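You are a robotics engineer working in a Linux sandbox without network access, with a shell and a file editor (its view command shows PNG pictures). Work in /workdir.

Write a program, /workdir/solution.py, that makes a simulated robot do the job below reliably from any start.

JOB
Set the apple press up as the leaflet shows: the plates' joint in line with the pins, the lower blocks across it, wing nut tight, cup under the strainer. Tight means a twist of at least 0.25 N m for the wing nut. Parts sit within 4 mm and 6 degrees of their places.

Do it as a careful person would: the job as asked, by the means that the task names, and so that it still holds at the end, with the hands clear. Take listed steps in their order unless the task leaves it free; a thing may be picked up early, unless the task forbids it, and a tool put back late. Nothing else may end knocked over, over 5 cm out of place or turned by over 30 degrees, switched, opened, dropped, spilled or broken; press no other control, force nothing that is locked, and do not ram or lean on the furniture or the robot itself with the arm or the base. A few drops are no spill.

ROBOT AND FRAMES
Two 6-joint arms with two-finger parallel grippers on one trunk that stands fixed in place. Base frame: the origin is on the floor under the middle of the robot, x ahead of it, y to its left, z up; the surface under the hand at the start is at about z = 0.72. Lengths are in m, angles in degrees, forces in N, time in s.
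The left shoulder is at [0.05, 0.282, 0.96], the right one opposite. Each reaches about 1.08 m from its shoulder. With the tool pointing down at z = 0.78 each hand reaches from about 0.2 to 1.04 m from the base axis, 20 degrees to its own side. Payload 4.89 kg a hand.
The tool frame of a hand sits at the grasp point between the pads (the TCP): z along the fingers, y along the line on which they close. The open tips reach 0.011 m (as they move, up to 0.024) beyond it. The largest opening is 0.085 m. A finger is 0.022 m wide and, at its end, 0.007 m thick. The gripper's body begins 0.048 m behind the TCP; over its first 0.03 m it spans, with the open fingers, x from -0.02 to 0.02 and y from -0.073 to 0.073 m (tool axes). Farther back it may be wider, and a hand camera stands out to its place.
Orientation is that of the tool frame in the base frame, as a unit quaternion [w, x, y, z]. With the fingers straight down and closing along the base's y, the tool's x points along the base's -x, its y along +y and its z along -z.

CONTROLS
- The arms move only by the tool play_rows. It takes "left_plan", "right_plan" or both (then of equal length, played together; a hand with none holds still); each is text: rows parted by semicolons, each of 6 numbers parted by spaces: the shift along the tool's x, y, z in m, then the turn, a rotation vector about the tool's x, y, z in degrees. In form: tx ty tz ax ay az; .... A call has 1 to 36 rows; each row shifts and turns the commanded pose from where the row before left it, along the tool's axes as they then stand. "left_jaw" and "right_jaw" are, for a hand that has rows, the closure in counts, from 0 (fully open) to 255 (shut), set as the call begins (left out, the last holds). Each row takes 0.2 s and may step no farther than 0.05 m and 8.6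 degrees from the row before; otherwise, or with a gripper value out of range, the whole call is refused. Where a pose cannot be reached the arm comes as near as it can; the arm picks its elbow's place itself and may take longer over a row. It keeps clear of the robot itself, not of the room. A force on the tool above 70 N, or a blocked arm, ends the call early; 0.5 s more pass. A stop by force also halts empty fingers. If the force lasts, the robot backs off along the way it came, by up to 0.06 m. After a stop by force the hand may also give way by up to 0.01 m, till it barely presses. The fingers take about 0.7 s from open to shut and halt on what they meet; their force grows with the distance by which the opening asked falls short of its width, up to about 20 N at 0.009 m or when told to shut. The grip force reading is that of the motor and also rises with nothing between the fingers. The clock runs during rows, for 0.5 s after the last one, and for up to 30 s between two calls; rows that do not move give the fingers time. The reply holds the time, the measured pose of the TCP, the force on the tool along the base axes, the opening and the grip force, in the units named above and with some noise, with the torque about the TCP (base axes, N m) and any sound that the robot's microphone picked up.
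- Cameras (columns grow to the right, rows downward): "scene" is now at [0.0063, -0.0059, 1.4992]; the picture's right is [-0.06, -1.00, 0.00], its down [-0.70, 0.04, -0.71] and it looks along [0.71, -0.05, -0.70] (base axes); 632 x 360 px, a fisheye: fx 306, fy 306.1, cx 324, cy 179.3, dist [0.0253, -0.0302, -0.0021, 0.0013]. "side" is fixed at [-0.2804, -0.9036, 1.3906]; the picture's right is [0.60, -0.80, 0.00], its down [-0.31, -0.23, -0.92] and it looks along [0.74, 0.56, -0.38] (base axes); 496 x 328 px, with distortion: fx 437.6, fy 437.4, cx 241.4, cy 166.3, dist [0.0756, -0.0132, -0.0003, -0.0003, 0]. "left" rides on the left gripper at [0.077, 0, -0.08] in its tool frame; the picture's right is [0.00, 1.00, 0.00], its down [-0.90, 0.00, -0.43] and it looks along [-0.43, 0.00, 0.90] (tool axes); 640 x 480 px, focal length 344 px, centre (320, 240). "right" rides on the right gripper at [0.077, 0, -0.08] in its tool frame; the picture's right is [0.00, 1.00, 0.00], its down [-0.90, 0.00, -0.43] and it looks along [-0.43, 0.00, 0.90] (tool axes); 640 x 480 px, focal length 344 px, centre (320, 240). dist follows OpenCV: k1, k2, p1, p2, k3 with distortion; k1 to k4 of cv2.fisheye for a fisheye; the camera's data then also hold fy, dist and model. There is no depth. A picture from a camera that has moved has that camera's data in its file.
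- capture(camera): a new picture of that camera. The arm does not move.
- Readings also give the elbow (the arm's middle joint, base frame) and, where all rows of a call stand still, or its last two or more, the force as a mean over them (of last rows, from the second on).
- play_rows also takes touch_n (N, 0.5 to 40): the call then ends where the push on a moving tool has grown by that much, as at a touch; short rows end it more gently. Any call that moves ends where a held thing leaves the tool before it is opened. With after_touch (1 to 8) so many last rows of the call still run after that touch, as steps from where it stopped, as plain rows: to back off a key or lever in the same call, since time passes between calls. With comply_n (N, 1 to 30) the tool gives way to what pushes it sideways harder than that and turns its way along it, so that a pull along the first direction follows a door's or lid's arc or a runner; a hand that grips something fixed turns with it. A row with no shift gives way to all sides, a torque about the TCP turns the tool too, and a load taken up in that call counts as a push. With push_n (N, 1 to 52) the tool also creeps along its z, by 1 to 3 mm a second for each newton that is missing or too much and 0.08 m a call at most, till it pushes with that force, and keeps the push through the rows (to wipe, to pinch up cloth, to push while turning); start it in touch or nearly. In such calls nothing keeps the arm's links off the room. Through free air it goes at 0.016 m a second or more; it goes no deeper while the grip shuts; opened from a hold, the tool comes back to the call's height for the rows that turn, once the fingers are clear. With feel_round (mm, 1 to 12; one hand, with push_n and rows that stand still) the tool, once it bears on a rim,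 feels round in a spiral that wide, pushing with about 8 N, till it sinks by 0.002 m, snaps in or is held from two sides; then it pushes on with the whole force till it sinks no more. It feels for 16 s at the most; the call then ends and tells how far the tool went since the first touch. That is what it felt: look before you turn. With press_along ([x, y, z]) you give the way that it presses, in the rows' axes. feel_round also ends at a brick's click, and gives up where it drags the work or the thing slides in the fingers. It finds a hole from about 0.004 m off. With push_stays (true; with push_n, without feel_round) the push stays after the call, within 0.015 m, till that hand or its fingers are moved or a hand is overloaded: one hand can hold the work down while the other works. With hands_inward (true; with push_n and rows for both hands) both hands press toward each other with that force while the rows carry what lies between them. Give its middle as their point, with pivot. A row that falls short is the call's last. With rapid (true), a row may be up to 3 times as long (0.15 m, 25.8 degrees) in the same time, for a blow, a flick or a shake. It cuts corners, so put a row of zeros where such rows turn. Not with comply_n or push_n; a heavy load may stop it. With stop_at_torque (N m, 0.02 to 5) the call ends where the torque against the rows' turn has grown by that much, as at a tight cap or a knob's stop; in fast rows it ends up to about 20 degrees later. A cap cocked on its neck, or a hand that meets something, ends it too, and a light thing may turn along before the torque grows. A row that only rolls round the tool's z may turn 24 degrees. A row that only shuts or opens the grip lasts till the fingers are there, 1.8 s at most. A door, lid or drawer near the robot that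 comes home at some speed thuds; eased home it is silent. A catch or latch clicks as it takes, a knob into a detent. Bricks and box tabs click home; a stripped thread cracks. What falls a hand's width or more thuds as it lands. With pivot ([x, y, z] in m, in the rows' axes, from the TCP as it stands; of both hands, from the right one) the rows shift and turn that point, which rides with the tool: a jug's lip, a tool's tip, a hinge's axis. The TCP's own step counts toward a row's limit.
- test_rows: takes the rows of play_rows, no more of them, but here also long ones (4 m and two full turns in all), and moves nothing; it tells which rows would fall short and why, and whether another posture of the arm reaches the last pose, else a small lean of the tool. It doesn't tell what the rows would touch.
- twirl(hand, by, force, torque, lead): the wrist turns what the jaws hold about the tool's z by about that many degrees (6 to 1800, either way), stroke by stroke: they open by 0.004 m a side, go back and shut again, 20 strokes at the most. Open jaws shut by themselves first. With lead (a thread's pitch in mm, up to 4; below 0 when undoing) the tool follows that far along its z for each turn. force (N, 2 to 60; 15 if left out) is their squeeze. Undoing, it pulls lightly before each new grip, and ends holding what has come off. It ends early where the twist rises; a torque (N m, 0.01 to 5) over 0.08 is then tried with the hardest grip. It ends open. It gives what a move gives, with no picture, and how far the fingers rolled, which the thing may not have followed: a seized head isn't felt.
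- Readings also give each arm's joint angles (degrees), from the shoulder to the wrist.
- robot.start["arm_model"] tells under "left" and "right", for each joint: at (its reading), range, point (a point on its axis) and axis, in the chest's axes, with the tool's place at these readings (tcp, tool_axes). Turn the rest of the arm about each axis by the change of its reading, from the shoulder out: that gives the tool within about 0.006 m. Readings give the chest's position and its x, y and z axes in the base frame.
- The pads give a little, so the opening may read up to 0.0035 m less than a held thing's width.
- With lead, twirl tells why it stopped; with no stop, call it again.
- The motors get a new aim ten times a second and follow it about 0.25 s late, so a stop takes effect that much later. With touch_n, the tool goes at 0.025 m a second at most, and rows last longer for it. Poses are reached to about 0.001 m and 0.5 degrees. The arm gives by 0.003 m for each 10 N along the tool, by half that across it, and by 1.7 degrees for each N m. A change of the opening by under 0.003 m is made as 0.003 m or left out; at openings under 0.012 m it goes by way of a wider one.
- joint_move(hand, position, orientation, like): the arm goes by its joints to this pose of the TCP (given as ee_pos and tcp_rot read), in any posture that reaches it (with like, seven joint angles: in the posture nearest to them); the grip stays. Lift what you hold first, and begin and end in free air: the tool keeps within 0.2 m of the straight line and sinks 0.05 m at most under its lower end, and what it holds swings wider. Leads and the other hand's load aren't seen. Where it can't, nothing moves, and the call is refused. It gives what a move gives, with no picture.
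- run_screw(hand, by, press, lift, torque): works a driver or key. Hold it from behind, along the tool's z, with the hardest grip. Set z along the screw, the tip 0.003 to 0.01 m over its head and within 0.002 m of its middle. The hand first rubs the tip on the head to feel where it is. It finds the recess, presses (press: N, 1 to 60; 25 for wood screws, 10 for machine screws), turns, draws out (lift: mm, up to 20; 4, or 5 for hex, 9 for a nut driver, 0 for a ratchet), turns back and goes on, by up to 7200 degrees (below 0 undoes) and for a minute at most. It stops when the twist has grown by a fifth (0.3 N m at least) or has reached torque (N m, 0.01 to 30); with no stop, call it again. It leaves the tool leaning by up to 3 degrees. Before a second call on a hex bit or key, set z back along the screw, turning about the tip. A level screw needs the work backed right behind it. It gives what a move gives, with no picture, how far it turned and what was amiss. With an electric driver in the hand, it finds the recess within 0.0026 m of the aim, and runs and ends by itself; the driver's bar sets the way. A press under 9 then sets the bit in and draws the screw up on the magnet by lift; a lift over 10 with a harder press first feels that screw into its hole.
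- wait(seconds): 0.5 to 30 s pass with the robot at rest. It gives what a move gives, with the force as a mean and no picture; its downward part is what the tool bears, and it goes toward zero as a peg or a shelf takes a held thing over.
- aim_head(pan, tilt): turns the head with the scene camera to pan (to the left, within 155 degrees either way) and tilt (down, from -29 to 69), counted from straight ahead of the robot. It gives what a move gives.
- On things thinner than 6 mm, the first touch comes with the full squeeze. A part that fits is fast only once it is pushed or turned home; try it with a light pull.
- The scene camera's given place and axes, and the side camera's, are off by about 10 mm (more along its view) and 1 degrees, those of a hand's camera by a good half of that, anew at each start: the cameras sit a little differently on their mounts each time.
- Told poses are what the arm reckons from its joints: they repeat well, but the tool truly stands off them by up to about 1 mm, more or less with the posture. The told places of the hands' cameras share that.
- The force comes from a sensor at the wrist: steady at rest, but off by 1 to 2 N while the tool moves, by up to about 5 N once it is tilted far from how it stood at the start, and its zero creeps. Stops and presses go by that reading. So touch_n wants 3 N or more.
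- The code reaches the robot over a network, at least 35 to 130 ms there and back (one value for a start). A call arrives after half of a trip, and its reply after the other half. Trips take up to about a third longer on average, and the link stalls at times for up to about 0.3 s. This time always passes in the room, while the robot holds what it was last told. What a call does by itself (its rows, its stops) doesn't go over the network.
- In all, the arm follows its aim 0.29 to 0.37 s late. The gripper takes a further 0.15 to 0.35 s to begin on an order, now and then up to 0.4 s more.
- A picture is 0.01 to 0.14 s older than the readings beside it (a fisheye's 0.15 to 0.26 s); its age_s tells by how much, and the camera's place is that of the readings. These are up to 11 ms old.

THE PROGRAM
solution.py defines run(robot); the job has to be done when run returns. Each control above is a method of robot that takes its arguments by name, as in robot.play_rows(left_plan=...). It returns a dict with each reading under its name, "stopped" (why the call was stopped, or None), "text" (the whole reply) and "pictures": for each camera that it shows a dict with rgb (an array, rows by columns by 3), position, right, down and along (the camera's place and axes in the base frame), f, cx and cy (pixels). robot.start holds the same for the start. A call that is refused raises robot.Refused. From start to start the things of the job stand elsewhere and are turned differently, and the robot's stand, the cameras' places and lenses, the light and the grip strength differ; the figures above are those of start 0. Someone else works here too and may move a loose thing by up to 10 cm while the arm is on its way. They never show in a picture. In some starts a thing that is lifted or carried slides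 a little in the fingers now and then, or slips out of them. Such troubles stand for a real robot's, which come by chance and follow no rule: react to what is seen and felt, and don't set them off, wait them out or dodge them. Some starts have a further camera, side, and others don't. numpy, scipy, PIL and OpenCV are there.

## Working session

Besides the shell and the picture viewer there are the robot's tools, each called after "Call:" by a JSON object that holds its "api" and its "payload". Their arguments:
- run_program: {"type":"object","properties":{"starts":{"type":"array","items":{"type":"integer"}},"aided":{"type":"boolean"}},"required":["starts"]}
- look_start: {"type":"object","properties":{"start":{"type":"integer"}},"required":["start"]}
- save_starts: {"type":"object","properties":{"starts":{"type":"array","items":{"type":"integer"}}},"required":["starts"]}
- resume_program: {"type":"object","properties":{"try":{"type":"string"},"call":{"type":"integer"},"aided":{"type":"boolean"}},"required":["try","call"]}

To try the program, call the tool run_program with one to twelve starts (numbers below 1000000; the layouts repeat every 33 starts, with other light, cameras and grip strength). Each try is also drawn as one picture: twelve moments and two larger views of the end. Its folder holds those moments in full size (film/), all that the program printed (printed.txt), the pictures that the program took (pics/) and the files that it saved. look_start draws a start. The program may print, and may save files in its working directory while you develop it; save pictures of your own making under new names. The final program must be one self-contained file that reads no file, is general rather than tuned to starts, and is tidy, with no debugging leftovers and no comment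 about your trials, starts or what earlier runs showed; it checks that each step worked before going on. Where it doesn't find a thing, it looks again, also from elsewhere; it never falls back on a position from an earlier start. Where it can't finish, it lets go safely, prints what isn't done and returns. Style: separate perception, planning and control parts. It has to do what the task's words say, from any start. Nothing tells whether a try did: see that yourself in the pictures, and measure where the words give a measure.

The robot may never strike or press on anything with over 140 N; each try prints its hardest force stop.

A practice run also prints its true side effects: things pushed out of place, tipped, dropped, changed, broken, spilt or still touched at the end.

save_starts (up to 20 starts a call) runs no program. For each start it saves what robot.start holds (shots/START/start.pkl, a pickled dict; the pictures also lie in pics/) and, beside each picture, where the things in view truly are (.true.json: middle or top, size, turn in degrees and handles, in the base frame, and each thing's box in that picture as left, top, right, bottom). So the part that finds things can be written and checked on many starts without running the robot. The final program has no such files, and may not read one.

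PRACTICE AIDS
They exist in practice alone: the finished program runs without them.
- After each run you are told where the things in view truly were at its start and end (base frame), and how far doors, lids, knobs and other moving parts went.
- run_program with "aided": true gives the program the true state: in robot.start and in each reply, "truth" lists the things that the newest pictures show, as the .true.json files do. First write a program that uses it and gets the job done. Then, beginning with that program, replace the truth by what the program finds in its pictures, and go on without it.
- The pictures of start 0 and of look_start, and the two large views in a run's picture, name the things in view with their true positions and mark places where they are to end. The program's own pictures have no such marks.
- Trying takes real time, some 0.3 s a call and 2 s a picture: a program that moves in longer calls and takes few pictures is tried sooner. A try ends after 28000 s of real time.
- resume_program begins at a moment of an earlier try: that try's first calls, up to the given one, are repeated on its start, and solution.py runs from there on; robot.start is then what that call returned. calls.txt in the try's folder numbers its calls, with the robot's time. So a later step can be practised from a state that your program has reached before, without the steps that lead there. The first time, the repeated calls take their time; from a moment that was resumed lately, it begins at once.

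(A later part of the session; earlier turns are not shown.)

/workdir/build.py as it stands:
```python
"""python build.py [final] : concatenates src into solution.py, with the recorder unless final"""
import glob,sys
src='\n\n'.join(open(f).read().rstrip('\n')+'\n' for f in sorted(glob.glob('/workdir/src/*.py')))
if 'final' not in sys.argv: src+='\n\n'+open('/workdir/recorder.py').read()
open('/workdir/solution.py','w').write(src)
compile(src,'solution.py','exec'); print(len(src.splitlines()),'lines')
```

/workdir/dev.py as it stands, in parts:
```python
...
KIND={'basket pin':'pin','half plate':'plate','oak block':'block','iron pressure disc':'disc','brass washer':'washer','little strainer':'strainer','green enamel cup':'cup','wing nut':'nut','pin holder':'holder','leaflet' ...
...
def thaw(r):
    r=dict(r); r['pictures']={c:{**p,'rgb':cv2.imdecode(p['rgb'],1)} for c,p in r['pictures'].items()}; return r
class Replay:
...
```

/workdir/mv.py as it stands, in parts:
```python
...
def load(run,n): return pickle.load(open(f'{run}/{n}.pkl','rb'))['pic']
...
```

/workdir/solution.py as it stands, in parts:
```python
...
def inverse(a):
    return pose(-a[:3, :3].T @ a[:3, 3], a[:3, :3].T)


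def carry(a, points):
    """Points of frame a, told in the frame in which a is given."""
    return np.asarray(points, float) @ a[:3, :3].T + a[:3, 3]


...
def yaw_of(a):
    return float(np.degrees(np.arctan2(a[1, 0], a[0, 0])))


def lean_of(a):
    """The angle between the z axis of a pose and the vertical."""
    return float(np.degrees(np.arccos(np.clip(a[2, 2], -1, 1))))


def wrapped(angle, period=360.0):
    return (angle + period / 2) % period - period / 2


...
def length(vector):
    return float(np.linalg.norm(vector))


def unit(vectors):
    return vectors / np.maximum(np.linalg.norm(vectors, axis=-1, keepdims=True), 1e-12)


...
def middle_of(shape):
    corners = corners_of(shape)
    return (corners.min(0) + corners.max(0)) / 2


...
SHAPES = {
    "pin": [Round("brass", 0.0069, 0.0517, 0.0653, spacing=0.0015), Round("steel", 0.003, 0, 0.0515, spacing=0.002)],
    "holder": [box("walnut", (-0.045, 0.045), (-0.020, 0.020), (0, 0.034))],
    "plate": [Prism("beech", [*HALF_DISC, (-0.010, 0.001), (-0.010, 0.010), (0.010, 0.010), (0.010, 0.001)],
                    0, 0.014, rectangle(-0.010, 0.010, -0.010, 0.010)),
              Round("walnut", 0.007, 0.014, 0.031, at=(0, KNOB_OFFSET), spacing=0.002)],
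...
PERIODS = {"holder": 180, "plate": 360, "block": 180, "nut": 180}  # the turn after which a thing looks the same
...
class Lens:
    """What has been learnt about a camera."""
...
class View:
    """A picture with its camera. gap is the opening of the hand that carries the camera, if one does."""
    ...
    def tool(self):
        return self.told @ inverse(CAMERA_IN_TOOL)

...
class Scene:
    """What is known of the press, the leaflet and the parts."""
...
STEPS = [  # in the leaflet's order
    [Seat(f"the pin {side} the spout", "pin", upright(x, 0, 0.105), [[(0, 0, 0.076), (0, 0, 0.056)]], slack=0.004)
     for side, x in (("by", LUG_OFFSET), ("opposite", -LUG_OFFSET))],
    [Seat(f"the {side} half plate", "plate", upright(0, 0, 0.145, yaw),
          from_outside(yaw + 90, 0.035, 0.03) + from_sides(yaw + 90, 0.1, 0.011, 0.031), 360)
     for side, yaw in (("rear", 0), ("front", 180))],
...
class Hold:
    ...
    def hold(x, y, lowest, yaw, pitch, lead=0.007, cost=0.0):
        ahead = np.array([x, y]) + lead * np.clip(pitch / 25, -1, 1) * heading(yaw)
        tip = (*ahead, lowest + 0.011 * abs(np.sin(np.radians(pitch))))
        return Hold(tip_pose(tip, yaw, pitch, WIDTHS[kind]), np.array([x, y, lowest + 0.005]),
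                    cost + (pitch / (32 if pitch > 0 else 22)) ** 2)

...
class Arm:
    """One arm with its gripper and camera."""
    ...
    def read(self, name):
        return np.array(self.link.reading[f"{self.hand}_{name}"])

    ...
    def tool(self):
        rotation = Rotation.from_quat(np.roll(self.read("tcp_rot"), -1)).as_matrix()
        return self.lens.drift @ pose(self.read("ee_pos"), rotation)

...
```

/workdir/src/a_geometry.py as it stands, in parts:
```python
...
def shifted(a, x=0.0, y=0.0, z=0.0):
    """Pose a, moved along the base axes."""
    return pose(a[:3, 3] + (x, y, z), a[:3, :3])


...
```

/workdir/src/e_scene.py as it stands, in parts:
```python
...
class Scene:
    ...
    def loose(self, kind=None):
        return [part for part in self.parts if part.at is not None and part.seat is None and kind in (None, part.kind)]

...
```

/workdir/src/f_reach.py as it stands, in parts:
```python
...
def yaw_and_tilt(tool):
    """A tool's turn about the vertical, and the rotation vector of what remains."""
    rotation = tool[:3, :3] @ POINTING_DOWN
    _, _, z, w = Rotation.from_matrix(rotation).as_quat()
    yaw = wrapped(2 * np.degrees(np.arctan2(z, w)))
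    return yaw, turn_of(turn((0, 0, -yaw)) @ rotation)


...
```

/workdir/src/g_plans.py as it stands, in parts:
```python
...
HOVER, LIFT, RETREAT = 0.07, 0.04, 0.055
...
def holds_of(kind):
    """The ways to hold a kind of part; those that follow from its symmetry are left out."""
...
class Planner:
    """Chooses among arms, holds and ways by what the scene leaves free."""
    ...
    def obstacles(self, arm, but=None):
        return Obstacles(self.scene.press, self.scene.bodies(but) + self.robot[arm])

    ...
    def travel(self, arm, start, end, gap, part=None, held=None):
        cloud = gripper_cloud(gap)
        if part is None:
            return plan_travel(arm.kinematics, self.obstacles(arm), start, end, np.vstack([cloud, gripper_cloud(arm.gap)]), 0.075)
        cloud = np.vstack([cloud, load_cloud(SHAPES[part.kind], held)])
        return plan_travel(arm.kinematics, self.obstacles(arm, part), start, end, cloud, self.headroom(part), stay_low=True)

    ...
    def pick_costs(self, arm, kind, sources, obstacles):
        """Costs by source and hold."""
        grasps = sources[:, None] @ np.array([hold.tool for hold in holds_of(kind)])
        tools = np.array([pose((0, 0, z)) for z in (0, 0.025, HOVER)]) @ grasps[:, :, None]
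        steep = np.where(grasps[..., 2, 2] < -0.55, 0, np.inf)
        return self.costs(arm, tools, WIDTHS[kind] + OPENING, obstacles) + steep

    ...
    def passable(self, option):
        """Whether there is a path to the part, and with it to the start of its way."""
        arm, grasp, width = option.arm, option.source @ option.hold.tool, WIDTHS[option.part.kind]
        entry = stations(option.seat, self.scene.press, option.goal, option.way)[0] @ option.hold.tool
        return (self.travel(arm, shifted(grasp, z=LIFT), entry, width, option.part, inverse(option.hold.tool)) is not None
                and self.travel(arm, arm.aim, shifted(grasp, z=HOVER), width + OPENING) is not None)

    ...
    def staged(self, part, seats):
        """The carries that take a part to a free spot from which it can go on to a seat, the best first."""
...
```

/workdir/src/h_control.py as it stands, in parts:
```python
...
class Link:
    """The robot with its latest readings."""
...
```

```bash
cd /workdir && cat > recorder.py <<'E'
# ---- development recorder ----
import pickle as _pickle, time as _time, traceback as _tb, builtins as _bi
class _Recorder:
    def __init__(s, robot):
        s.robot, s.start, s.Refused, s.log, s.truth = robot, robot.start, robot.Refused, [], None
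        s.keep('start', {}, robot.start)
    def keep(s, name, args, reply):
        r = dict(reply)
        r['pictures'] = {c: {**p, 'rgb': cv2.imencode('.png', p['rgb'], [cv2.IMWRITE_PNG_COMPRESSION, 1])[1]} for c, p in (reply.get('pictures') or {}).items()}
        s.log.append((name, args, r))
    def __getattr__(s, name):
        def call(**args):
            if len(s.log) > _LIMIT: raise RuntimeError('dev abort')
            try:
                reply = getattr(s.robot, name)(**args)
            except s.Refused as e:
                s.log.append((name, args, {'refused': str(e)})); raise
            s.keep(name, args, reply)
            return reply
        return call
_run, _LIMIT, _AGAIN = run, 900, 7
def run(robot):
    rec = _Recorder(robot); t0 = _time.time(); again = []; events = []; out = open('debug.txt', 'w'); G = globals(); state = {}
    def say(*a):
        _bi.print(f'[{len(rec.log)-1}]', *a, file=out, flush=True)
        if str(a[0])[:1].isupper(): _bi.print(f'[{len(rec.log)-1}]', *a)
        if str(a[0]).startswith('Trying'):
            again.append(1)
            if len(again) >= _AGAIN: raise RuntimeError('dev abort')
    G['print'] = say
    def parts(scene): return [(p.kind, p.at, p.last, p.seat and p.seat.name) for p in scene.parts]
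    def wrap(owner, name, note):
        old = owner[name] if isinstance(owner, dict) else getattr(owner, name)
        def new(*a, **k):
            e = dict(what=name, call=len(rec.log) - 1, parts=parts(state['scene']) if 'scene' in state else None, **note(*a, **k)); events.append(e)
            r = old(*a, **k)
            e['end'], e['after'] = len(rec.log) - 1, parts(state['scene']) if 'scene' in state else None
            if isinstance(r, (np.ndarray, bool)): e['result'] = r
            return r
        owner.__setitem__(name, new) if isinstance(owner, dict) else setattr(owner, name, new)
    look = Arm.look
    def indexed(self):
        view = look(self); view.index = len(rec.log) - 1; return view
    Arm.look = indexed
    wrap(Scout, 'take_stock', lambda self: state.update(scene=self.scene, arms=self.arms) or {})
    wrap(G, 'sight_held', lambda view, kind, held, contact, *a: dict(index=view.index, kind=kind, held=held, contact=contact))
    wrap(Fitter, 'take', lambda self, plan: dict(kind=plan.part.kind, hand=plan.arm.hand, source=plan.source, tool=plan.hold.tool, seat=plan.seat.name))
    wrap(Fitter, 'leave', lambda self, plan, held, *a: dict(kind=plan.part.kind, goal=plan.goal, held=held, stroke=plan.seat.stroke, seat=plan.seat.name))
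    wrap(Scene, 'detect', lambda self, views, area, doubted=(), **k: dict(views=[v.index for v in views], area=(area.frame, area.size, area.cell), doubted=[self.parts.index(p) for p in doubted]))
    try:
        _run(rec)
    except Exception as e:
        _bi.print(_tb.format_exc(), file=out); _bi.print('CRASH', repr(e))
    finally:
        _pickle.dump(rec.log, open('log.pkl', 'wb'))
        if 'scene' in state:
            _pickle.dump(dict(events=events, press=state['scene'].press, leaflet=state['scene'].leaflet,
                              lenses={a.hand: (a.lens.mount, a.lens.drift, a.lens.white) for a in state['arms']}), open('events.pkl', 'wb'))
        say('wall', round(_time.time() - t0), 'cpu', round(_time.process_time())); out.close()
E
cat > tmp/rerec.py <<'E'
import sys,os,shutil; sys.path.insert(0,'/workdir')
from dev import *
run=sys.argv[1]; d=glob.glob(f'/workdir/runs/{run}*')[0]
src=open(d+'/solution.py').read().split('# ---- development recorder')[0]+open('/workdir/recorder.py').read()
rob=Replay(run); w=f'/workdir/tmp/w_{run}'; os.makedirs(w,exist_ok=True); os.chdir(w); G={'__name__':'dev'}; exec(src,G); G['run'](rob)
for f in ('events.pkl','debug.txt'): shutil.copy(f,d)
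shutil.rmtree(w)
E
cat >> dev.py <<'E'
class Run:
    def __init__(s,run):
        s.dir=glob.glob(f'/workdir/runs/{run}*')[0]; s.name=s.dir.split('/')[-1]; s.log=pickle.load(open(s.dir+'/log.pkl','rb'))
        d=pickle.load(open(s.dir+'/events.pkl','rb')); s.events,s.press,s.leaflet=d['events'],d['press'],d['leaflet']
        s.lenses={h:Lens(*v) for h,v in d['lenses'].items()}; s.lenses['scene']=Lens()
    def view(s,i):
        n,a,r=s.log[i]; h=a['camera']; last=next(x[2] for x in s.log[i::-1] if x[0]!='capture' and 'refused' not in x[2])
        v=View(thaw(r)['pictures'][h],s.lenses[h],last.get(h+'_finger_gap')); v.hand,v.index,v.truth=h,i,r.get('truth'); return v
    def scene(s,parts):
        S=Scene(s.press); S.leaflet=s.leaflet; seats={x.name:x for st in STEPS for x in st}
        for p,(k,at,last,seat) in zip(S.parts,parts): p.at,p.last,p.seat=at,last,seats.get(seat)
        return S
    def of(s,what): return [e for e in s.events if e['what']==what]
NAME={v:k for k,v in KIND.items()}
def true_near(view,kind,point):
    c=[t for t in view.truth or [] if t['name']==NAME[kind]]
    return min(c,key=lambda t:length(np.array(t['centre'])-point)) if c else None
E
export OMP_NUM_THREADS=1; (python tmp/rerec.py 021_start1; python tmp/rerec.py 021_start2) & (python tmp/rerec.py 021_start5; python tmp/rerec.py 021_start7); wait
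cat > tmp/h4.py <<'E'
import sys; sys.path.insert(0,'/workdir')
from dev import *
for run in sys.argv[1:]:
    R=Run(run); print(R.name)
    for e in R.of('sight_held'):
        v=R.view(e['index']); k=e['kind']; at=v.tool@e['held']; mid=carry(at,middle_of(SHAPES[k])); t=true_near(v,k,mid)
        if t is None: print(k,'no truth'); continue
        ax=np.c_[unit(np.cross(v.tool[:3,1],(0,0,1))),v.tool[:3,1],(0,0,1)]
        print(' ',e['index'],k,((np.array(t['centre'])-mid)@ax*1e3).round(1),'tilt',t['tilt'],'nominal',round(lean_of(at)),'yaw',round(wrapped(t['yaw']-yaw_of(at),180),1) if k in PERIODS else '', 'CHANGED' if length((inverse(e['held'])@e['result'])[:3,3])>.0015 else '')
E
python tmp/h4.py 021_start1 021_start5 021_start7
```

```text
[361] Trying again: something near the strainer has been moved.
[370] Trying again: something near the strainer has been moved.
[165] Trying again: the part has slipped out of the fingers.
[273] Trying again: the block was not in the fingers.
[140] Trying again: there is no way to take a plate to its place.
[140] Trying again: there is no way to take a plate to its place.
[140] Trying again: there is no way to take a plate to its place.
[140] Trying again: there is no way to take a plate to its place.
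[140] Trying again: there is no way to take a plate to its place.
[140] Trying again: there is no way to take a plate to its place.
[140] Trying again: there is no way to take a plate to its place.
CRASH RuntimeError('dev abort')
021_start1
  73 pin [ 0.5 -0.3  0.1] tilt 0 nominal 0 yaw  
  96 pin [ 1.7 -1.2  0.7] tilt 2 nominal 0 yaw  CHANGED
  119 plate [ 0.  -0.2  2.6] tilt 0 nominal 0 yaw 0.6 
  142 plate [-1.  -0.3  2. ] tilt 0 nominal 0 yaw 0.1 
  183 block [-0.6 -0.3  0.1] tilt 2 nominal 0 yaw -0.0 
  206 block [-1.  -0.6 -1.7] tilt 7 nominal 0 yaw 0.1 CHANGED
  229 block [-0.4  0.4  0.4] tilt 0 nominal 0 yaw -0.4 
  255 block [-1.4  0.4  1.6] tilt 1 nominal 0 yaw -0.3 
  278 disc [-2.   0.3  1.5] tilt 0 nominal 0 yaw  
  303 washer [-1.6 -0.1  1.4] tilt 0 nominal 0 yaw  
  326 nut [-0.1  0.7  1.4] tilt 1 nominal 0 yaw 0.2 
  369 strainer [-0.8 -0.   0.8] tilt 0 nominal 0 yaw  
  392 cup [-1.2  0.6  1.4] tilt 0 nominal 0 yaw  CHANGED
021_start5
  72 pin [0.8 0.6 1.8] tilt 1 nominal 0 yaw  
  98 pin [0.7 0.1 1.3] tilt 1 nominal 0 yaw  
  121 plate [-0.4 -0.5  2.4] tilt 0 nominal 0 yaw -0.8 
  152 plate [0.9 0.2 0.2] tilt 0 nominal 0 yaw 0.1 
  175 block [0.1 0.6 0.3] tilt 0 nominal 0 yaw 0.3 
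  198 block [-0.1  1.1 -0.1] tilt 0 nominal 0 yaw -0.2 
  223 block [ 0.9  0.3 -0.1] tilt 0 nominal 0 yaw -0.2 
  246 block [-0.4  0.2  0.1] tilt 0 nominal 0 yaw -0.0 
  273 disc [-1.   0.1  1.4] tilt 0 nominal 0 yaw  
  302 washer [0.  0.1 0.2] tilt 0 nominal 0 yaw  
  325 nut [0.2 0.7 0.2] tilt 0 nominal 0 yaw -0.9 
  388 strainer [ 0.4 -0.1 -0.6] tilt 0 nominal 0 yaw  
  411 cup [-0.7  1.   0.4] tilt 0 nominal 0 yaw  
021_start7
  70 pin [ 0.5 -0.4  1.1] tilt 1 nominal 0 yaw  
  94 pin [ 0.7 -0.7  0.4] tilt 0 nominal 0 yaw  
  119 plate [-0.2 -0.6  1.5] tilt 0 nominal 0 yaw 0.1 
  144 plate [0.6 0.1 2. ] tilt 1 nominal 0 yaw 0.2 
  174 plate [-0.8 -0.2 -0.7] tilt 0 nominal 0 yaw 0.3 
  199 block [-0.6 -0.4 -0.7] tilt 1 nominal 0 yaw 0.1 
  222 block [-0.5  0.  -0.3] tilt 0 nominal 0 yaw 0.1 
  250 block [-0.3  0.7 -0.6] tilt 0 nominal 0 yaw 0.0 
  295 block [ 0.6 -0.2 -0.5] tilt 0 nominal 0 yaw -0.3 
  318 disc [0.1 0.5 0.1] tilt 0 nominal 0 yaw  
  341 washer [ 0.3  0.8 -0.5] tilt 0 nominal 0 yaw  
  368 nut [-0.6  0.9  0.2] tilt 0 nominal 0 yaw 0.0 
  412 strainer [-0.   0.8  0.1] tilt 1 nominal 0 yaw  
  435 cup [-0.6  0.6  0. ] tilt 0 nominal 0 yaw  
```

```bash
cd /workdir && head -42 runs/021_start1/debug.txt | cut -c1-170; sed -n 14,32p runs/021_start7/debug.txt | cut -c1-170; python - <<'E'
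from dev import *
for run,a,b in (('021_start1',143,183),('021_start7',145,180),('021_start7',261,282),('021_start5',356,380)):
    R=Run(run); print(run)
    for i in range(a,b):
        n,ar,r=R.log[i]
        if n=='capture':
            print('   ',i,[(KIND[t['name']],t['centre'],t['yaw'],t['tilt']) for t in r['truth'] if t['name'] in ({'021_start5':['little strainer','brass washer']}.get(run,['oak block']))][:4] if run!='021_start7' or a>200 else '')
        elif r['stopped'] and 'as much as' not in r['stopped']: print(i,r['time_s'],r['right_ee_pos'],r['left_ee_pos'],r['stopped'][:150],[l for l in r['text'].split('\n') if 'sound' in l or 'hear' in l])
E
```

```text
[32] right 9 6 0.7146215186970789 [  4.79  -4.56 -14.54  -0.49   0.51   0.52   3.13  -0.16   0.13  -0.04]
[58] left 8 5 0.6871761664006034 [-6.89 -1.11  0.25 -0.37 -0.59 -0.39 -0.71 -0.42 -0.94  0.04]
[58] plan left the pin by the spout 1.41 lean 12
[61]    moved pin [ 1.4 -0.1  0. ]
[73] held pin [(0.59, [-0.6, -0.0, -0.0], [-0.1, -0.0, 0.0]), (0.66, [0.4, -0.3, -0.1], [-0.3, -1.3, -0.0])]
[80]    seat False [ 0.  -0.4  0.3]
[84]    sits 0.7 0.81 [-0.7 -0.4  0.1] [ 0. -0. -0.]
[84] plan left the pin opposite the spout 1.54 lean 10
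[87]    moved pin [0.1 0.2 0. ]
[96] held pin [(0.39, [0.2, -0.1, 0.0], [-0.1, -0.0, 0.0]), (0.66, [2.0, -1.5, 1.8], [-1.2, -1.8, -0.0])]
[103]    seat False [ 0.1 -0.2 -0.3]
[107]    sits 0.69 0.89 [-0.4 -0.3  0.2] [-0.1  0.  -0. ]
[107] plan left the front half plate 0.4 lean 10
[110]    moved plate [ 0.   0.1 -0.2]
[119] held plate [(0.64, [0.5, -1.2, 0.1], [-0.0, -0.1, 0.6]), (0.79, [0.1, -0.3, 1.0], [1.0, 0.0, -0.1])]
[126]    seat True [-0.5 -0.2 -0.3]
[130]    sits 0.84 1.0 [-0.2  1.8 -0.5] [ 0.2  0.  -0.3]
[130] plan left the rear half plate 0.74 lean 0
[133]    moved plate [ 0.3 -0.2 -0. ]
[142] held plate [(0.54, [0.4, 0.1, 0.1], [-0.0, -0.4, 0.3]), (0.69, [0.1, -0.5, 1.7], [-0.9, -0.1, 0.2])]
[149]    seat True [ 0.6  0.4 -0.6]
[153]    sits 0.84 1.0 [-0.5 -1.  -0.6] [-0.1  0.1  0.1]
[153] plan right the right lower block 1.76 lean 20
[157]    moved block [ 0.  -0.1 -0.1]
[165] Trying again: the part has slipped out of the fingers.
[171] plan right the right lower block 1.66 lean 20
[174]    moved block [-0.1 -0.4 -0.2]
[183] held block [(0.48, [0.0, 0.2, -0.0], [0.0, 0.0, 0.1]), (0.61, [-0.5, 0.2, -0.8], [0.0, 2.1, 0.1])]
[190]    seat True [0.2 0.2 1.3]
[194]    sits 0.47 0.99 [ 0.4  0.1 -0.3] [0.  0.2 0.3]
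[194] plan right the left lower block 1.94 lean 20
[197]    moved block [ 0.1  0.  -0.2]
[206] held block [(0.22, [-0.0, -0.2, -0.0], [0.0, -0.0, -0.4]), (0.57, [-1.7, 0.1, -3.0], [-0.0, 6.7, -0.0])]
[213]    seat True [-0.1  0.1 -0.2]
[217]    sits 0.5 0.98 [-1.6  0.6  0.1] [-0.  -0.   0.1]
[217] plan right the front upper block 1.29 lean 0
[220]    moved block [ 1.3 -0.7 -0. ]
[229] held block [(0.59, [-0.3, 0.4, 0.0], [-0.0, 0.0, -0.5]), (0.66, [-0.8, 0.3, 1.7], [-0.1, 2.8, -0.3])]
[236]    seat True [-0.1  0.  -0.1]
[240]    sits 0.8 1.0 [ 0.  -0.1  0.2] [-0.  0. -0.]
[240] plan right the rear upper block 1.3 lean 0
[243]    moved block [-0.5  0.4 -0. ]
[108]    moved plate [-0.2  0.3 -0.3]
[119] held plate [(0.52, [0.1, -0.0, 0.1], [-0.0, 0.1, 0.4]), (0.65, [0.2, -0.6, 1.4], [-0.6, -0.2, 0.3])]
[126]    seat True [ 0.1  0.4 -0.3]
[130]    sits 0.62 0.89 [ 0.3 -1.6 -0.6] [ 0.  -0.  -0.2]
[130] plan left a free spot 5.08 lean 40
[135]    moved plate [-0.2  0.8 -0.2]
[144] held plate [(0.33, [0.3, -0.0, -0.0], [0.1, -0.0, 0.5]), (0.55, [-0.3, 0.2, 1.0], [0.3, -0.1, 0.5])]
[151]    seat True [-0.1  0.2  0.8]
[155]    sits 0.45 0.98 [ 0.1 -0.5 -0.1] [-0.  -0.3 -0.5]
[156] plan right the rear half plate 1.05 lean 0
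[165]    moved plate [ 0.4  0.2 -0.2]
[174] held plate [(0.58, [0.1, -0.8, -0.2], [0.0, 0.3, 0.3]), (0.66, [0.1, -0.4, -1.1], [0.3, 0.1, 0.2])]
[181]    seat True [ 0.1 -0.1 -0.3]
[185]    sits 0.89 0.94 [ 0.5  0.3 -0.3] [0.2 0.  1.1]
[185] plan right the right lower block 1.71 lean 20
[188]    moved block [-0.4  0.4 -0.3]
[199] held block [(0.48, [-0.4, -0.1, -0.1], [0.0, 0.0, -0.2]), (0.49, [-0.8, -0.1, -0.2], [0.0, 0.3, -0.1])]
[206]    seat True [-0.   0.6  0.2]
[210]    sits 0.45 0.68 [0.2 0.3 0. ] [-0.   0.1 -0.1]
021_start1
    153 [('block', [0.676, -0.429, 0.731], -12.0, 0), ('block', [0.452, -0.094, 0.731], 102.0, 0), ('block', [0.661, -0.521, 0.731], 64.0, 0), ('block', [0.733, -0.314, 0.731], 118.0, 0)]
    157 [('block', [0.676, -0.429, 0.731], -12.0, 0), ('block', [0.452, -0.094, 0.731], 102.0, 0), ('block', [0.661, -0.521, 0.731], 64.0, 0), ('block', [0.733, -0.314, 0.731], 118.0, 0)]
164 351.9 [0.6694, -0.3716, 0.8165] [0.3088, 0.6631, 1.1077] stopped in row 6 (right hand): the held thing left the tool; the commanded pose is now the measured one []
    168 [('block', [0.68, -0.417, 0.731], -9.0, 0), ('block', [0.452, -0.094, 0.731], 102.0, 0), ('block', [0.661, -0.521, 0.731], 64.0, 0), ('block', [0.733, -0.314, 0.731], 118.0, 0)]
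    171 [('block', [0.68, -0.417, 0.731], -9.0, 0), ('block', [0.452, -0.094, 0.731], 102.0, 0), ('block', [0.661, -0.521, 0.731], 64.0, 0), ('block', [0.733, -0.314, 0.731], 118.0, 0)]
    174 [('block', [0.68, -0.417, 0.731], -9.0, 0), ('block', [0.452, -0.094, 0.731], 102.0, 0), ('block', [0.661, -0.521, 0.731], 64.0, 0), ('block', [0.733, -0.314, 0.731], 118.0, 0)]
021_start7
    155 
    165 
    174 
021_start7
    261 [('block', [0.687, -0.5, 0.731], -118.0, 0), ('block', [0.755, -0.055, 0.912], -90.0, 0), ('block', [0.788, -0.023, 0.89], 180.0, 0), ('block', [0.788, -0.088, 0.89], 0.0, 0)]
    266 [('block', [0.687, -0.5, 0.731], -118.0, 0), ('block', [0.755, -0.055, 0.912], -90.0, 0), ('block', [0.788, -0.023, 0.89], 180.0, 0), ('block', [0.788, -0.088, 0.89], 0.0, 0)]
    276 [('block', [0.651, -0.436, 0.731], -116.0, 0), ('block', [0.755, -0.055, 0.912], -90.0, 0), ('block', [0.788, -0.023, 0.89], 180.0, 0), ('block', [0.788, -0.088, 0.89], 0.0, 0)]
    281 [('block', [0.651, -0.436, 0.731], -116.0, 0), ('block', [0.755, -0.055, 0.912], -90.0, 0), ('block', [0.788, -0.023, 0.89], 180.0, 0), ('block', [0.788, -0.088, 0.89], 0.0, 0)]
021_start5
    361 [('washer', [0.887, -0.055, 0.945], -162.0, 0), ('strainer', [0.948, -0.493, 0.73], 164.0, 0)]
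    364 [('washer', [0.887, -0.055, 0.945], -162.0, 0), ('strainer', [0.948, -0.493, 0.73], 164.0, 0)]
    367 [('washer', [0.887, -0.055, 0.945], -162.0, 0), ('strainer', [0.948, -0.493, 0.73], 164.0, 0)]
    370 [('washer', [0.887, -0.055, 0.945], -162.0, 0), ('strainer', [0.948, -0.493, 0.73], 164.0, 0)]
    373 [('washer', [0.887, -0.055, 0.945], -162.0, 0), ('strainer', [0.948, -0.493, 0.73], 164.0, 0)]
    376 [('washer', [0.887, -0.055, 0.945], -162.0, 0), ('strainer', [0.948, -0.493, 0.73], 164.0, 0)]
    379 [('washer', [0.887, -0.055, 0.945], -162.0, 0), ('strainer', [0.948, -0.493, 0.73], 164.0, 0)]
```

```bash
cd /workdir && cat >> dev.py <<'E'
def planner_at(R,parts,call):
    class Rb: start=R.log[0][2]; Refused=Exception
    link=Link(Rb); link.reading=next(x[2] for x in R.log[call::-1] if x[0]!='capture' and 'refused' not in x[2])
    for a in link.arms: a.lens=R.lenses[a.hand]; a.aim=a.tool
    S=R.scene(parts); return S,Planner(S,link.arms),link.arms
E
cat > tmp/b1.py <<'E'
import sys; sys.path.insert(0,'/workdir')
from dev import *
R=Run('021_start2'); e=R.events[-1]; S,P,arms=planner_at(R,e['after'],e['end'])
part=S.loose('plate')[0]; print((inverse(S.press)@part.at)[:3,3],yaw_of(inverse(S.press)@part.at),(inverse(S.press)@S.leaflet)[:3,3],yaw_of(inverse(S.press)@S.leaflet))
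H=holds_of('plate')
for a in arms:
    c0=P.pick_costs(a,'plate',part.at[None],None)[0]; c=P.pick_costs(a,'plate',part.at[None],P.obstacles(a,part))[0]
    print(a.hand,np.isfinite(c0).sum(),np.isfinite(c).sum())
    for k in np.argsort(c)[:8]:
        if np.isfinite(c[k]):
            g=part.at@H[k].tool; y,t=yaw_and_tilt(g)
            print('  ',round(c[k],2),round(y),t.round(),P.travel(a,P.homes[a],shifted(g,z=HOVER),.027) is not None)
st=P.staged(part,[STEPS[1][1]]); print(len(st),[P.passable(o) for o in st[:10]])
E
python tmp/b1.py
```

```text
[-0.02777058  0.1703801  -0.0002662 ] -126.27653178769056 [0.388 0.26  0.   ] 1.9999999999999996
left 78 0
right 83 0
0 []
```

```bash
cd /workdir && ls && wc -l src/*.py dev.py recorder.py build.py && cat src/a_geometry.py src/b_models.py
```

```text
__pycache__
ba.py
build.py
dev.py
lib0.py
lib1.py
mv.py
pics
recorder.py
runs
shots
solution.py
src
start0
tmp
   240 src/a_geometry.py
    90 src/b_models.py
   208 src/c_edges.py
   147 src/d_search.py
   230 src/e_scene.py
   208 src/f_reach.py
   335 src/g_plans.py
   136 src/h_control.py
   131 src/i_scout.py
   191 src/j_job.py
   176 dev.py
    59 recorder.py
     6 build.py
  2157 total
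"""Sets up the apple press with two arms.

Sections: geometry, models of the things, perception, planning, control, the job.
Lengths are in metres, angles in degrees, poses are 4x4 matrices in the base frame.
"""
import itertools
from dataclasses import dataclass, field, replace
from functools import cache, cached_property

import cv2
import numpy as np
from scipy.ndimage import distance_transform_edt
from scipy.spatial.transform import Rotation

# =============================================================================
# Geometry
# =============================================================================


def turn(vector):
    """The rotation matrix of a rotation vector in degrees."""
    return cv2.Rodrigues(np.radians(np.asarray(vector, float)))[0]


def turn_of(matrix):
    """The rotation vector, in degrees, of a rotation matrix or a pose."""
    return Rotation.from_matrix(matrix[:3, :3]).as_rotvec(degrees=True)


def pose(place=(0, 0, 0), rotation=(0, 0, 0)):
    """A pose from a place and a rotation matrix or rotation vector."""
    result = np.eye(4)
    result[:3, :3] = rotation if np.ndim(rotation) == 2 else turn(rotation)
    result[:3, 3] = place
    return result


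def upright(x=0.0, y=0.0, z=0.0, yaw=0.0):
    return pose((x, y, z), (0, 0, yaw))


def inverse(a):
    return pose(-a[:3, :3].T @ a[:3, 3], a[:3, :3].T)


def carry(a, points):
    """Points of frame a, told in the frame in which a is given."""
    return np.asarray(points, float) @ a[:3, :3].T + a[:3, 3]


def shifted(a, x=0.0, y=0.0, z=0.0):
    """Pose a, moved along the base axes."""
    return pose(a[:3, 3] + (x, y, z), a[:3, :3])


def at_height(a, z):
    return shifted(a, z=z - a[2, 3])


def yaw_of(a):
    return float(np.degrees(np.arctan2(a[1, 0], a[0, 0])))


def lean_of(a):
    """The angle between the z axis of a pose and the vertical."""
    return float(np.degrees(np.arccos(np.clip(a[2, 2], -1, 1))))


def wrapped(angle, period=360.0):
    return (angle + period / 2) % period - period / 2


def heading(angle):
    return np.stack([np.cos(np.radians(angle)), np.sin(np.radians(angle))], -1)


def bearing(vector):
    return np.degrees(np.arctan2(vector[..., 1], vector[..., 0]))


def length(vector):
    return float(np.linalg.norm(vector))


def unit(vectors):
    return vectors / np.maximum(np.linalg.norm(vectors, axis=-1, keepdims=True), 1e-12)


def apart(a, b):
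    """The level distance between two poses."""
    return length(a[:2, 3] - b[:2, 3])


def blend(a, b, share):
    return pose(a[:3, 3] + share * (b[:3, 3] - a[:3, 3]),
                a[:3, :3] @ turn(share * turn_of(inverse(a) @ b)))


def line_edge(a, b, spacing):
    """Sample points and tangents of a straight edge."""
    a, b = np.asarray(a, float), np.asarray(b, float)
    count = max(1, round(length(b - a) / spacing))
    shares = (np.arange(count)[:, None] + 0.5) / count
    return a + shares * (b - a), np.tile(unit(b - a), (count, 1))


def circle_edge(at, radius, z, spacing):
    count = max(16, round(2 * np.pi * radius / spacing))
    angle = np.arange(count) * 2 * np.pi / count
    cos, sin, zero = np.cos(angle), np.sin(angle), np.zeros(count)
    return np.c_[at[0] + radius * cos, at[1] + radius * sin, zero + z], np.c_[-sin, cos, zero]


def slab_span(start, step, low, high):
    """Where rays are between two values of one coordinate."""
    step = np.where(np.abs(step) < 1e-9, 1e-9, step)
    a, b = (low - start) / step, (high - start) / step
    return np.minimum(a, b), np.maximum(a, b)


def circle_span(start, rays, radius):
    """Where rays are inside an endless upright cylinder."""
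    a = np.maximum(rays[:, 0] ** 2 + rays[:, 1] ** 2, 1e-12)
    b = rays[:, :2] @ start
    square = b * b - a * (start @ start - radius ** 2)
    root = np.sqrt(np.maximum(square, 0))
    return np.where(square > 0, (-b - root) / a, np.inf), np.where(square > 0, (root - b) / a, -np.inf)


def polygon_span(start, rays, corners):
    """Where rays are inside an endless upright prism on a convex, anticlockwise polygon."""
    sides = np.roll(corners, -1, 0) - corners
    normals = np.c_[sides[:, 1], -sides[:, 0]]
    rate = rays[:, :2] @ normals.T
    rate = np.where(np.abs(rate) < 1e-14, 1e-14, rate)
    reach = ((corners - start) * normals).sum(1) / rate
    return np.where(rate < 0, reach, -np.inf).max(1), np.where(rate > 0, reach, np.inf).min(1)


def first_hit(outer, slab, hollow=None):
    enter, leave = np.maximum(outer[0], slab[0]), np.minimum(outer[1], slab[1])
    if hollow is not None:
        enter = np.where((enter >= hollow[0]) & (enter <= hollow[1]), hollow[1], enter)
    return np.where((enter < leave) & (enter > 0), enter, np.inf)


def extruded_distance(level, z, low, high):
    rise = np.maximum(low - z, z - high)
    return np.hypot(np.maximum(level, 0), np.maximum(rise, 0)) + np.minimum(np.maximum(level, rise), 0)


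class Round:
    """An upright cylinder, with a bore if hole is given. A spacing of 0 hides its edges from fits."""

    def __init__(self, paint, radius, low, high, hole=0.0, at=(0, 0), spacing=0.003):
        self.paint, self.radius, self.low, self.high, self.hole = paint, radius, low, high, hole
        self.at, self.spacing = np.array(at, float), spacing
        self.hull = self.at + radius * heading(np.arange(0, 360, 22.5))
        self.rims = [circle_edge(at, r, z, spacing) for r in (radius, hole) for z in (high, low)
                     if r and spacing and (z == high or high - low > 0.001)]

    def edges(self, eye):
        toward = eye[:2] - self.at
        if not self.spacing or self.high - self.low < 0.004 or length(toward) <= self.radius:
            return self.rims
        spread = np.degrees(np.arccos(self.radius / length(toward)))
        flanks = [self.at + self.radius * heading(bearing(toward) + s * spread) for s in (1, -1)]
        return self.rims + [line_edge((*p, self.low), (*p, self.high), self.spacing) for p in flanks]

    def hit(self, eye, rays):
        start = eye[:2] - self.at
        return first_hit(circle_span(start, rays, self.radius - 5e-5),
                         slab_span(eye[2], rays[:, 2], self.low, self.high),
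                         circle_span(start, rays, self.hole) if self.hole else None)

    def distance(self, points):
        out = np.hypot(points[:, 0] - self.at[0], points[:, 1] - self.at[1])
        level = np.maximum(out - self.radius, self.hole - out) if self.hole > 0.02 else out - self.radius
        return extruded_distance(level, points[:, 2], self.low, self.high)


class Prism:
    """An upright prism on an anticlockwise polygon; notch is a convex cut out of its hull."""

    def __init__(self, paint, corners, low, high, notch=None, spacing=0.003):
        self.paint, self.low, self.high = paint, low, high
        self.corners = np.array(corners, float)
        self.hull = self.corners[cv2.convexHull(self.corners.astype(np.float32), returnPoints=False)[:, 0]]
        self.notch = None if notch is None else np.array(notch, float)
        self.rims = []
        if spacing:
            before, after = np.roll(self.corners, 1, 0), np.roll(self.corners, -1, 0)
            for a, b, c in zip(before, self.corners, after):
                self.rims += [line_edge((*b, z), (*c, z), spacing) for z in (high, low)]
                if unit(b - a) @ unit(c - b) < 0.7:
                    self.rims.append(line_edge((*b, low), (*b, high), spacing))

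    def edges(self, eye):
        return self.rims

    def hit(self, eye, rays):
        return first_hit(polygon_span(eye[:2], rays, self.hull),
                         slab_span(eye[2], rays[:, 2], self.low, self.high),
                         None if self.notch is None else polygon_span(eye[:2], rays, self.notch))

    def distance(self, points):
        sides = np.roll(self.hull, -1, 0) - self.hull
        normals = unit(np.c_[sides[:, 1], -sides[:, 0]])
        level = (points[:, :2] @ normals.T - (self.hull * normals).sum(1)).max(1)
        return extruded_distance(level, points[:, 2], self.low, self.high)


def rectangle(x0, x1, y0, y1):
    return [(x0, y0), (x1, y0), (x1, y1), (x0, y1)]


def box(paint, x, y, z, spacing=0.003):
    return Prism(paint, rectangle(*x, *y), *z, spacing=spacing)


def corners_of(shape):
    """Points on the upper and lower rims of all solids of a shape."""
    return np.vstack([np.c_[solid.hull, np.full(len(solid.hull), z)] for solid in shape for z in (solid.low, solid.high)])


def middle_of(shape):
    corners = corners_of(shape)
    return (corners.min(0) + corners.max(0)) / 2


def distance_to(body, points):
    shape, at = body
    local = carry(inverse(at), points)
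    return np.min([solid.distance(local) for solid in shape], axis=0)


def lattice(*axes):
    return np.array(list(itertools.product(*axes)), float)


# =============================================================================
# Models of the things, each in its own frame with z = 0 at its foot
# =============================================================================

PAINTS = {  # colours as shares of the table's; None where they cannot be foretold
    "table": (1.0, 1.0, 1.0), "red": (0.67, 0.22, 0.2), "iron": (0.17, 0.17, 0.18),
    "oak": (0.67, 0.49, 0.33), "beech": (0.78, 0.61, 0.39), "walnut": (0.42, 0.3, 0.22),
    "green": (0.42, 0.58, 0.46), "pulp": (0.72, 0.54, 0.26),
    "ink": (0.3, 0.22, 0.15), "pad": (0.55, 0.56, 0.62), "rubber": (0.2, 0.2, 0.2),
    "brass": None, "steel": None, "enamel": None, "paper": None, "print": None, "unknown": None,
}

LUG_OFFSET, RING_OFFSET, SCREW_TOP, THREAD_PITCH = 0.086, 0.143, 0.2485, 0.002
BOARD = [box("oak", (-0.110, 0.200), (-0.105, 0.105), (0, 0.010), 0.006),
         Round("ink", 0.0328, 0.010, 0.0105, 0.0312, (RING_OFFSET, 0), 0.005)]
FRAME = [
    *[Round("red", 0.009, 0.010, 0.087, at=0.096 * heading(a), spacing=0) for a in (60, 180, 300)],
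    Round("red", 0.104, 0.0885, 0.1015, 0.100, spacing=0.006),
    Round("red", 0.101, 0.0865, 0.0905, spacing=0),
    box("red", (0.100, 0.120), (-0.013, 0.013), (0.0765, 0.0985), 0),
    Round("red", 0.024, 0.0755, 0.0805, 0.018, (RING_OFFSET, 0)),
    Round("oak", 0.0754, 0.0905, 0.1645, 0.067, spacing=0),
    Round("iron", 0.077, 0.1445, 0.1565, 0.0754, spacing=0.006),
    Round("iron", 0.077, 0.1055, 0.1175, 0.0754, spacing=0.006),
    Round("pulp", 0.067, 0.0905, 0.145, spacing=0),
    Round("steel", 0.0078, 0.145, 0.2435, spacing=0.004),
    Round("steel", 0.005, 0.2435, SCREW_TOP, spacing=0),
    *[Round("iron", 0.0073, z, z + 0.012, 0.004, (s * LUG_OFFSET, 0), 0.002) for s in (1, -1) for z in (0.1055, 0.1445)],
]
PRESS = BOARD + FRAME  # on the screw's axis, x toward the ring

STAND = [Prism("paper", [(-0.097, 0), (0.097, 0), (0.06, 0.268), (0.057, 0.268)], -0.216, 0.216, spacing=0)]
DRAWINGS = [box("print", (x0 / 1000, x1 / 1000), (y0 / 1000, y1 / 1000), (0, 0.002), 0) for x0, x1, y0, y1 in (
    (-195, -115, 200, 255), (-85, -20, 200, 240), (15, 80, 200, 245), (120, 190, 190, 240),
    (-185, -120, 100, 150), (-85, -20, 100, 145), (20, 85, 100, 130), (125, 185, 100, 145),
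    (-203, -125, 10, 70), (-100, -35, 15, 65), (20, 85, 20, 75), (108, 200, 15, 77))]


def leaflet_bodies(at):
    """The leaflet on its stand: x along its lower edge, y away from the reader."""
    return [(STAND, at @ pose(rotation=np.array([[0, 0, 1.0], [1, 0, 0], [0, 1, 0]]))),
            (DRAWINGS, at @ pose((0, -0.097, 0), (60, 0, 0)))]


KNOB_OFFSET = 0.038
HALF_DISC = [0.064 * heading(a) for a in np.linspace(0.9, 179.1, 25)]
SHAPES = {
    "pin": [Round("brass", 0.0069, 0.0517, 0.0653, spacing=0.0015), Round("steel", 0.003, 0, 0.0515, spacing=0.002)],
    "holder": [box("walnut", (-0.045, 0.045), (-0.020, 0.020), (0, 0.034))],
    "plate": [Prism("beech", [*HALF_DISC, (-0.010, 0.001), (-0.010, 0.010), (0.010, 0.010), (0.010, 0.001)],
                    0, 0.014, rectangle(-0.010, 0.010, -0.010, 0.010)),
              Round("walnut", 0.007, 0.014, 0.031, at=(0, KNOB_OFFSET), spacing=0.002)],
    "block": [box("oak", (-0.0447, 0.0447), (-0.0107, 0.0107), (0, 0.0217))],
    "disc": [Round("iron", 0.045, 0, 0.006, 0.009), Round("iron", 0.019, 0.006, 0.018, 0.009, spacing=0.002)],
    "washer": [Round("brass", 0.017, 0, 0.0087, 0.0088, spacing=0.0015)],
    "nut": [Round("red", 0.016, 0, 0.024, 0.0075, spacing=0.002),
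            box("red", (0.015, 0.0395), (-0.004, 0.004), (0.0085, 0.029), 0.002),
            box("red", (-0.0395, -0.015), (-0.004, 0.004), (0.0085, 0.029), 0.002)],
    "strainer": [Round("steel", 0.0215, 0.012, 0.021, 0.017, spacing=0.002), Round("steel", 0.014, 0, 0.012, spacing=0),
                 Round("steel", 0.018, 0.011, 0.012, spacing=0)],
    "cup": [Round("green", 0.0282, 0.0472, 0.048, 0.0253, spacing=0.002),
            Round("enamel", 0.0265, 0, 0.0472, 0.0253, spacing=0)],
}
COUNTS = {"holder": 1, "pin": 2, "plate": 2, "block": 4, "disc": 1, "washer": 1, "nut": 1, "strainer": 1, "cup": 1}
PERIODS = {"holder": 180, "plate": 360, "block": 180, "nut": 180}  # the turn after which a thing looks the same


def tip_reach(gap):
    """How far the finger tips stand out beyond the TCP at an opening."""
    return float(np.sqrt(0.05715 ** 2 - (gap / 2 - 0.0051) ** 2) - 0.0322)


PAD_FACE = [(-0.011, -0.0375), (0.011, -0.0375), (0.011, -0.003), (0.009, 0), (-0.009, 0), (-0.011, -0.003)]
PAD = [Prism("rubber", PAD_FACE, 0, 0.0015, spacing=0.002), Prism("pad", PAD_FACE, 0.0015, 0.007, spacing=0.002)]
FINGER_BACK = [box("unknown", (-0.008, 0.008), (-0.040, -0.004), (0.007, 0.017), 0),
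               box("unknown", (-0.016, 0.016), (-0.070, -0.036), (0.003, 0.022), 0),
               box("unknown", (-0.022, 0.022), (-0.110, -0.046), (0.018, 0.060), 0),
               box("unknown", (-0.022, 0.022), (-0.110, -0.060), (-0.012, 0.018), 0)]


def finger_poses(tool, gap):
    """The frames of both fingers: at the tip, y along the finger, z outward from the pad's face."""
    return [tool @ pose((0, s * (gap / 2 + 0.0003), tip_reach(gap)), np.array([[-s, 0, 0], [0, 0, s], [0, 1, 0]], float))
            for s in (1, -1)]


def finger_bodies(tool, gap):
    return [(shape, at) for at in finger_poses(tool, gap) for shape in (PAD, FINGER_BACK)]
```

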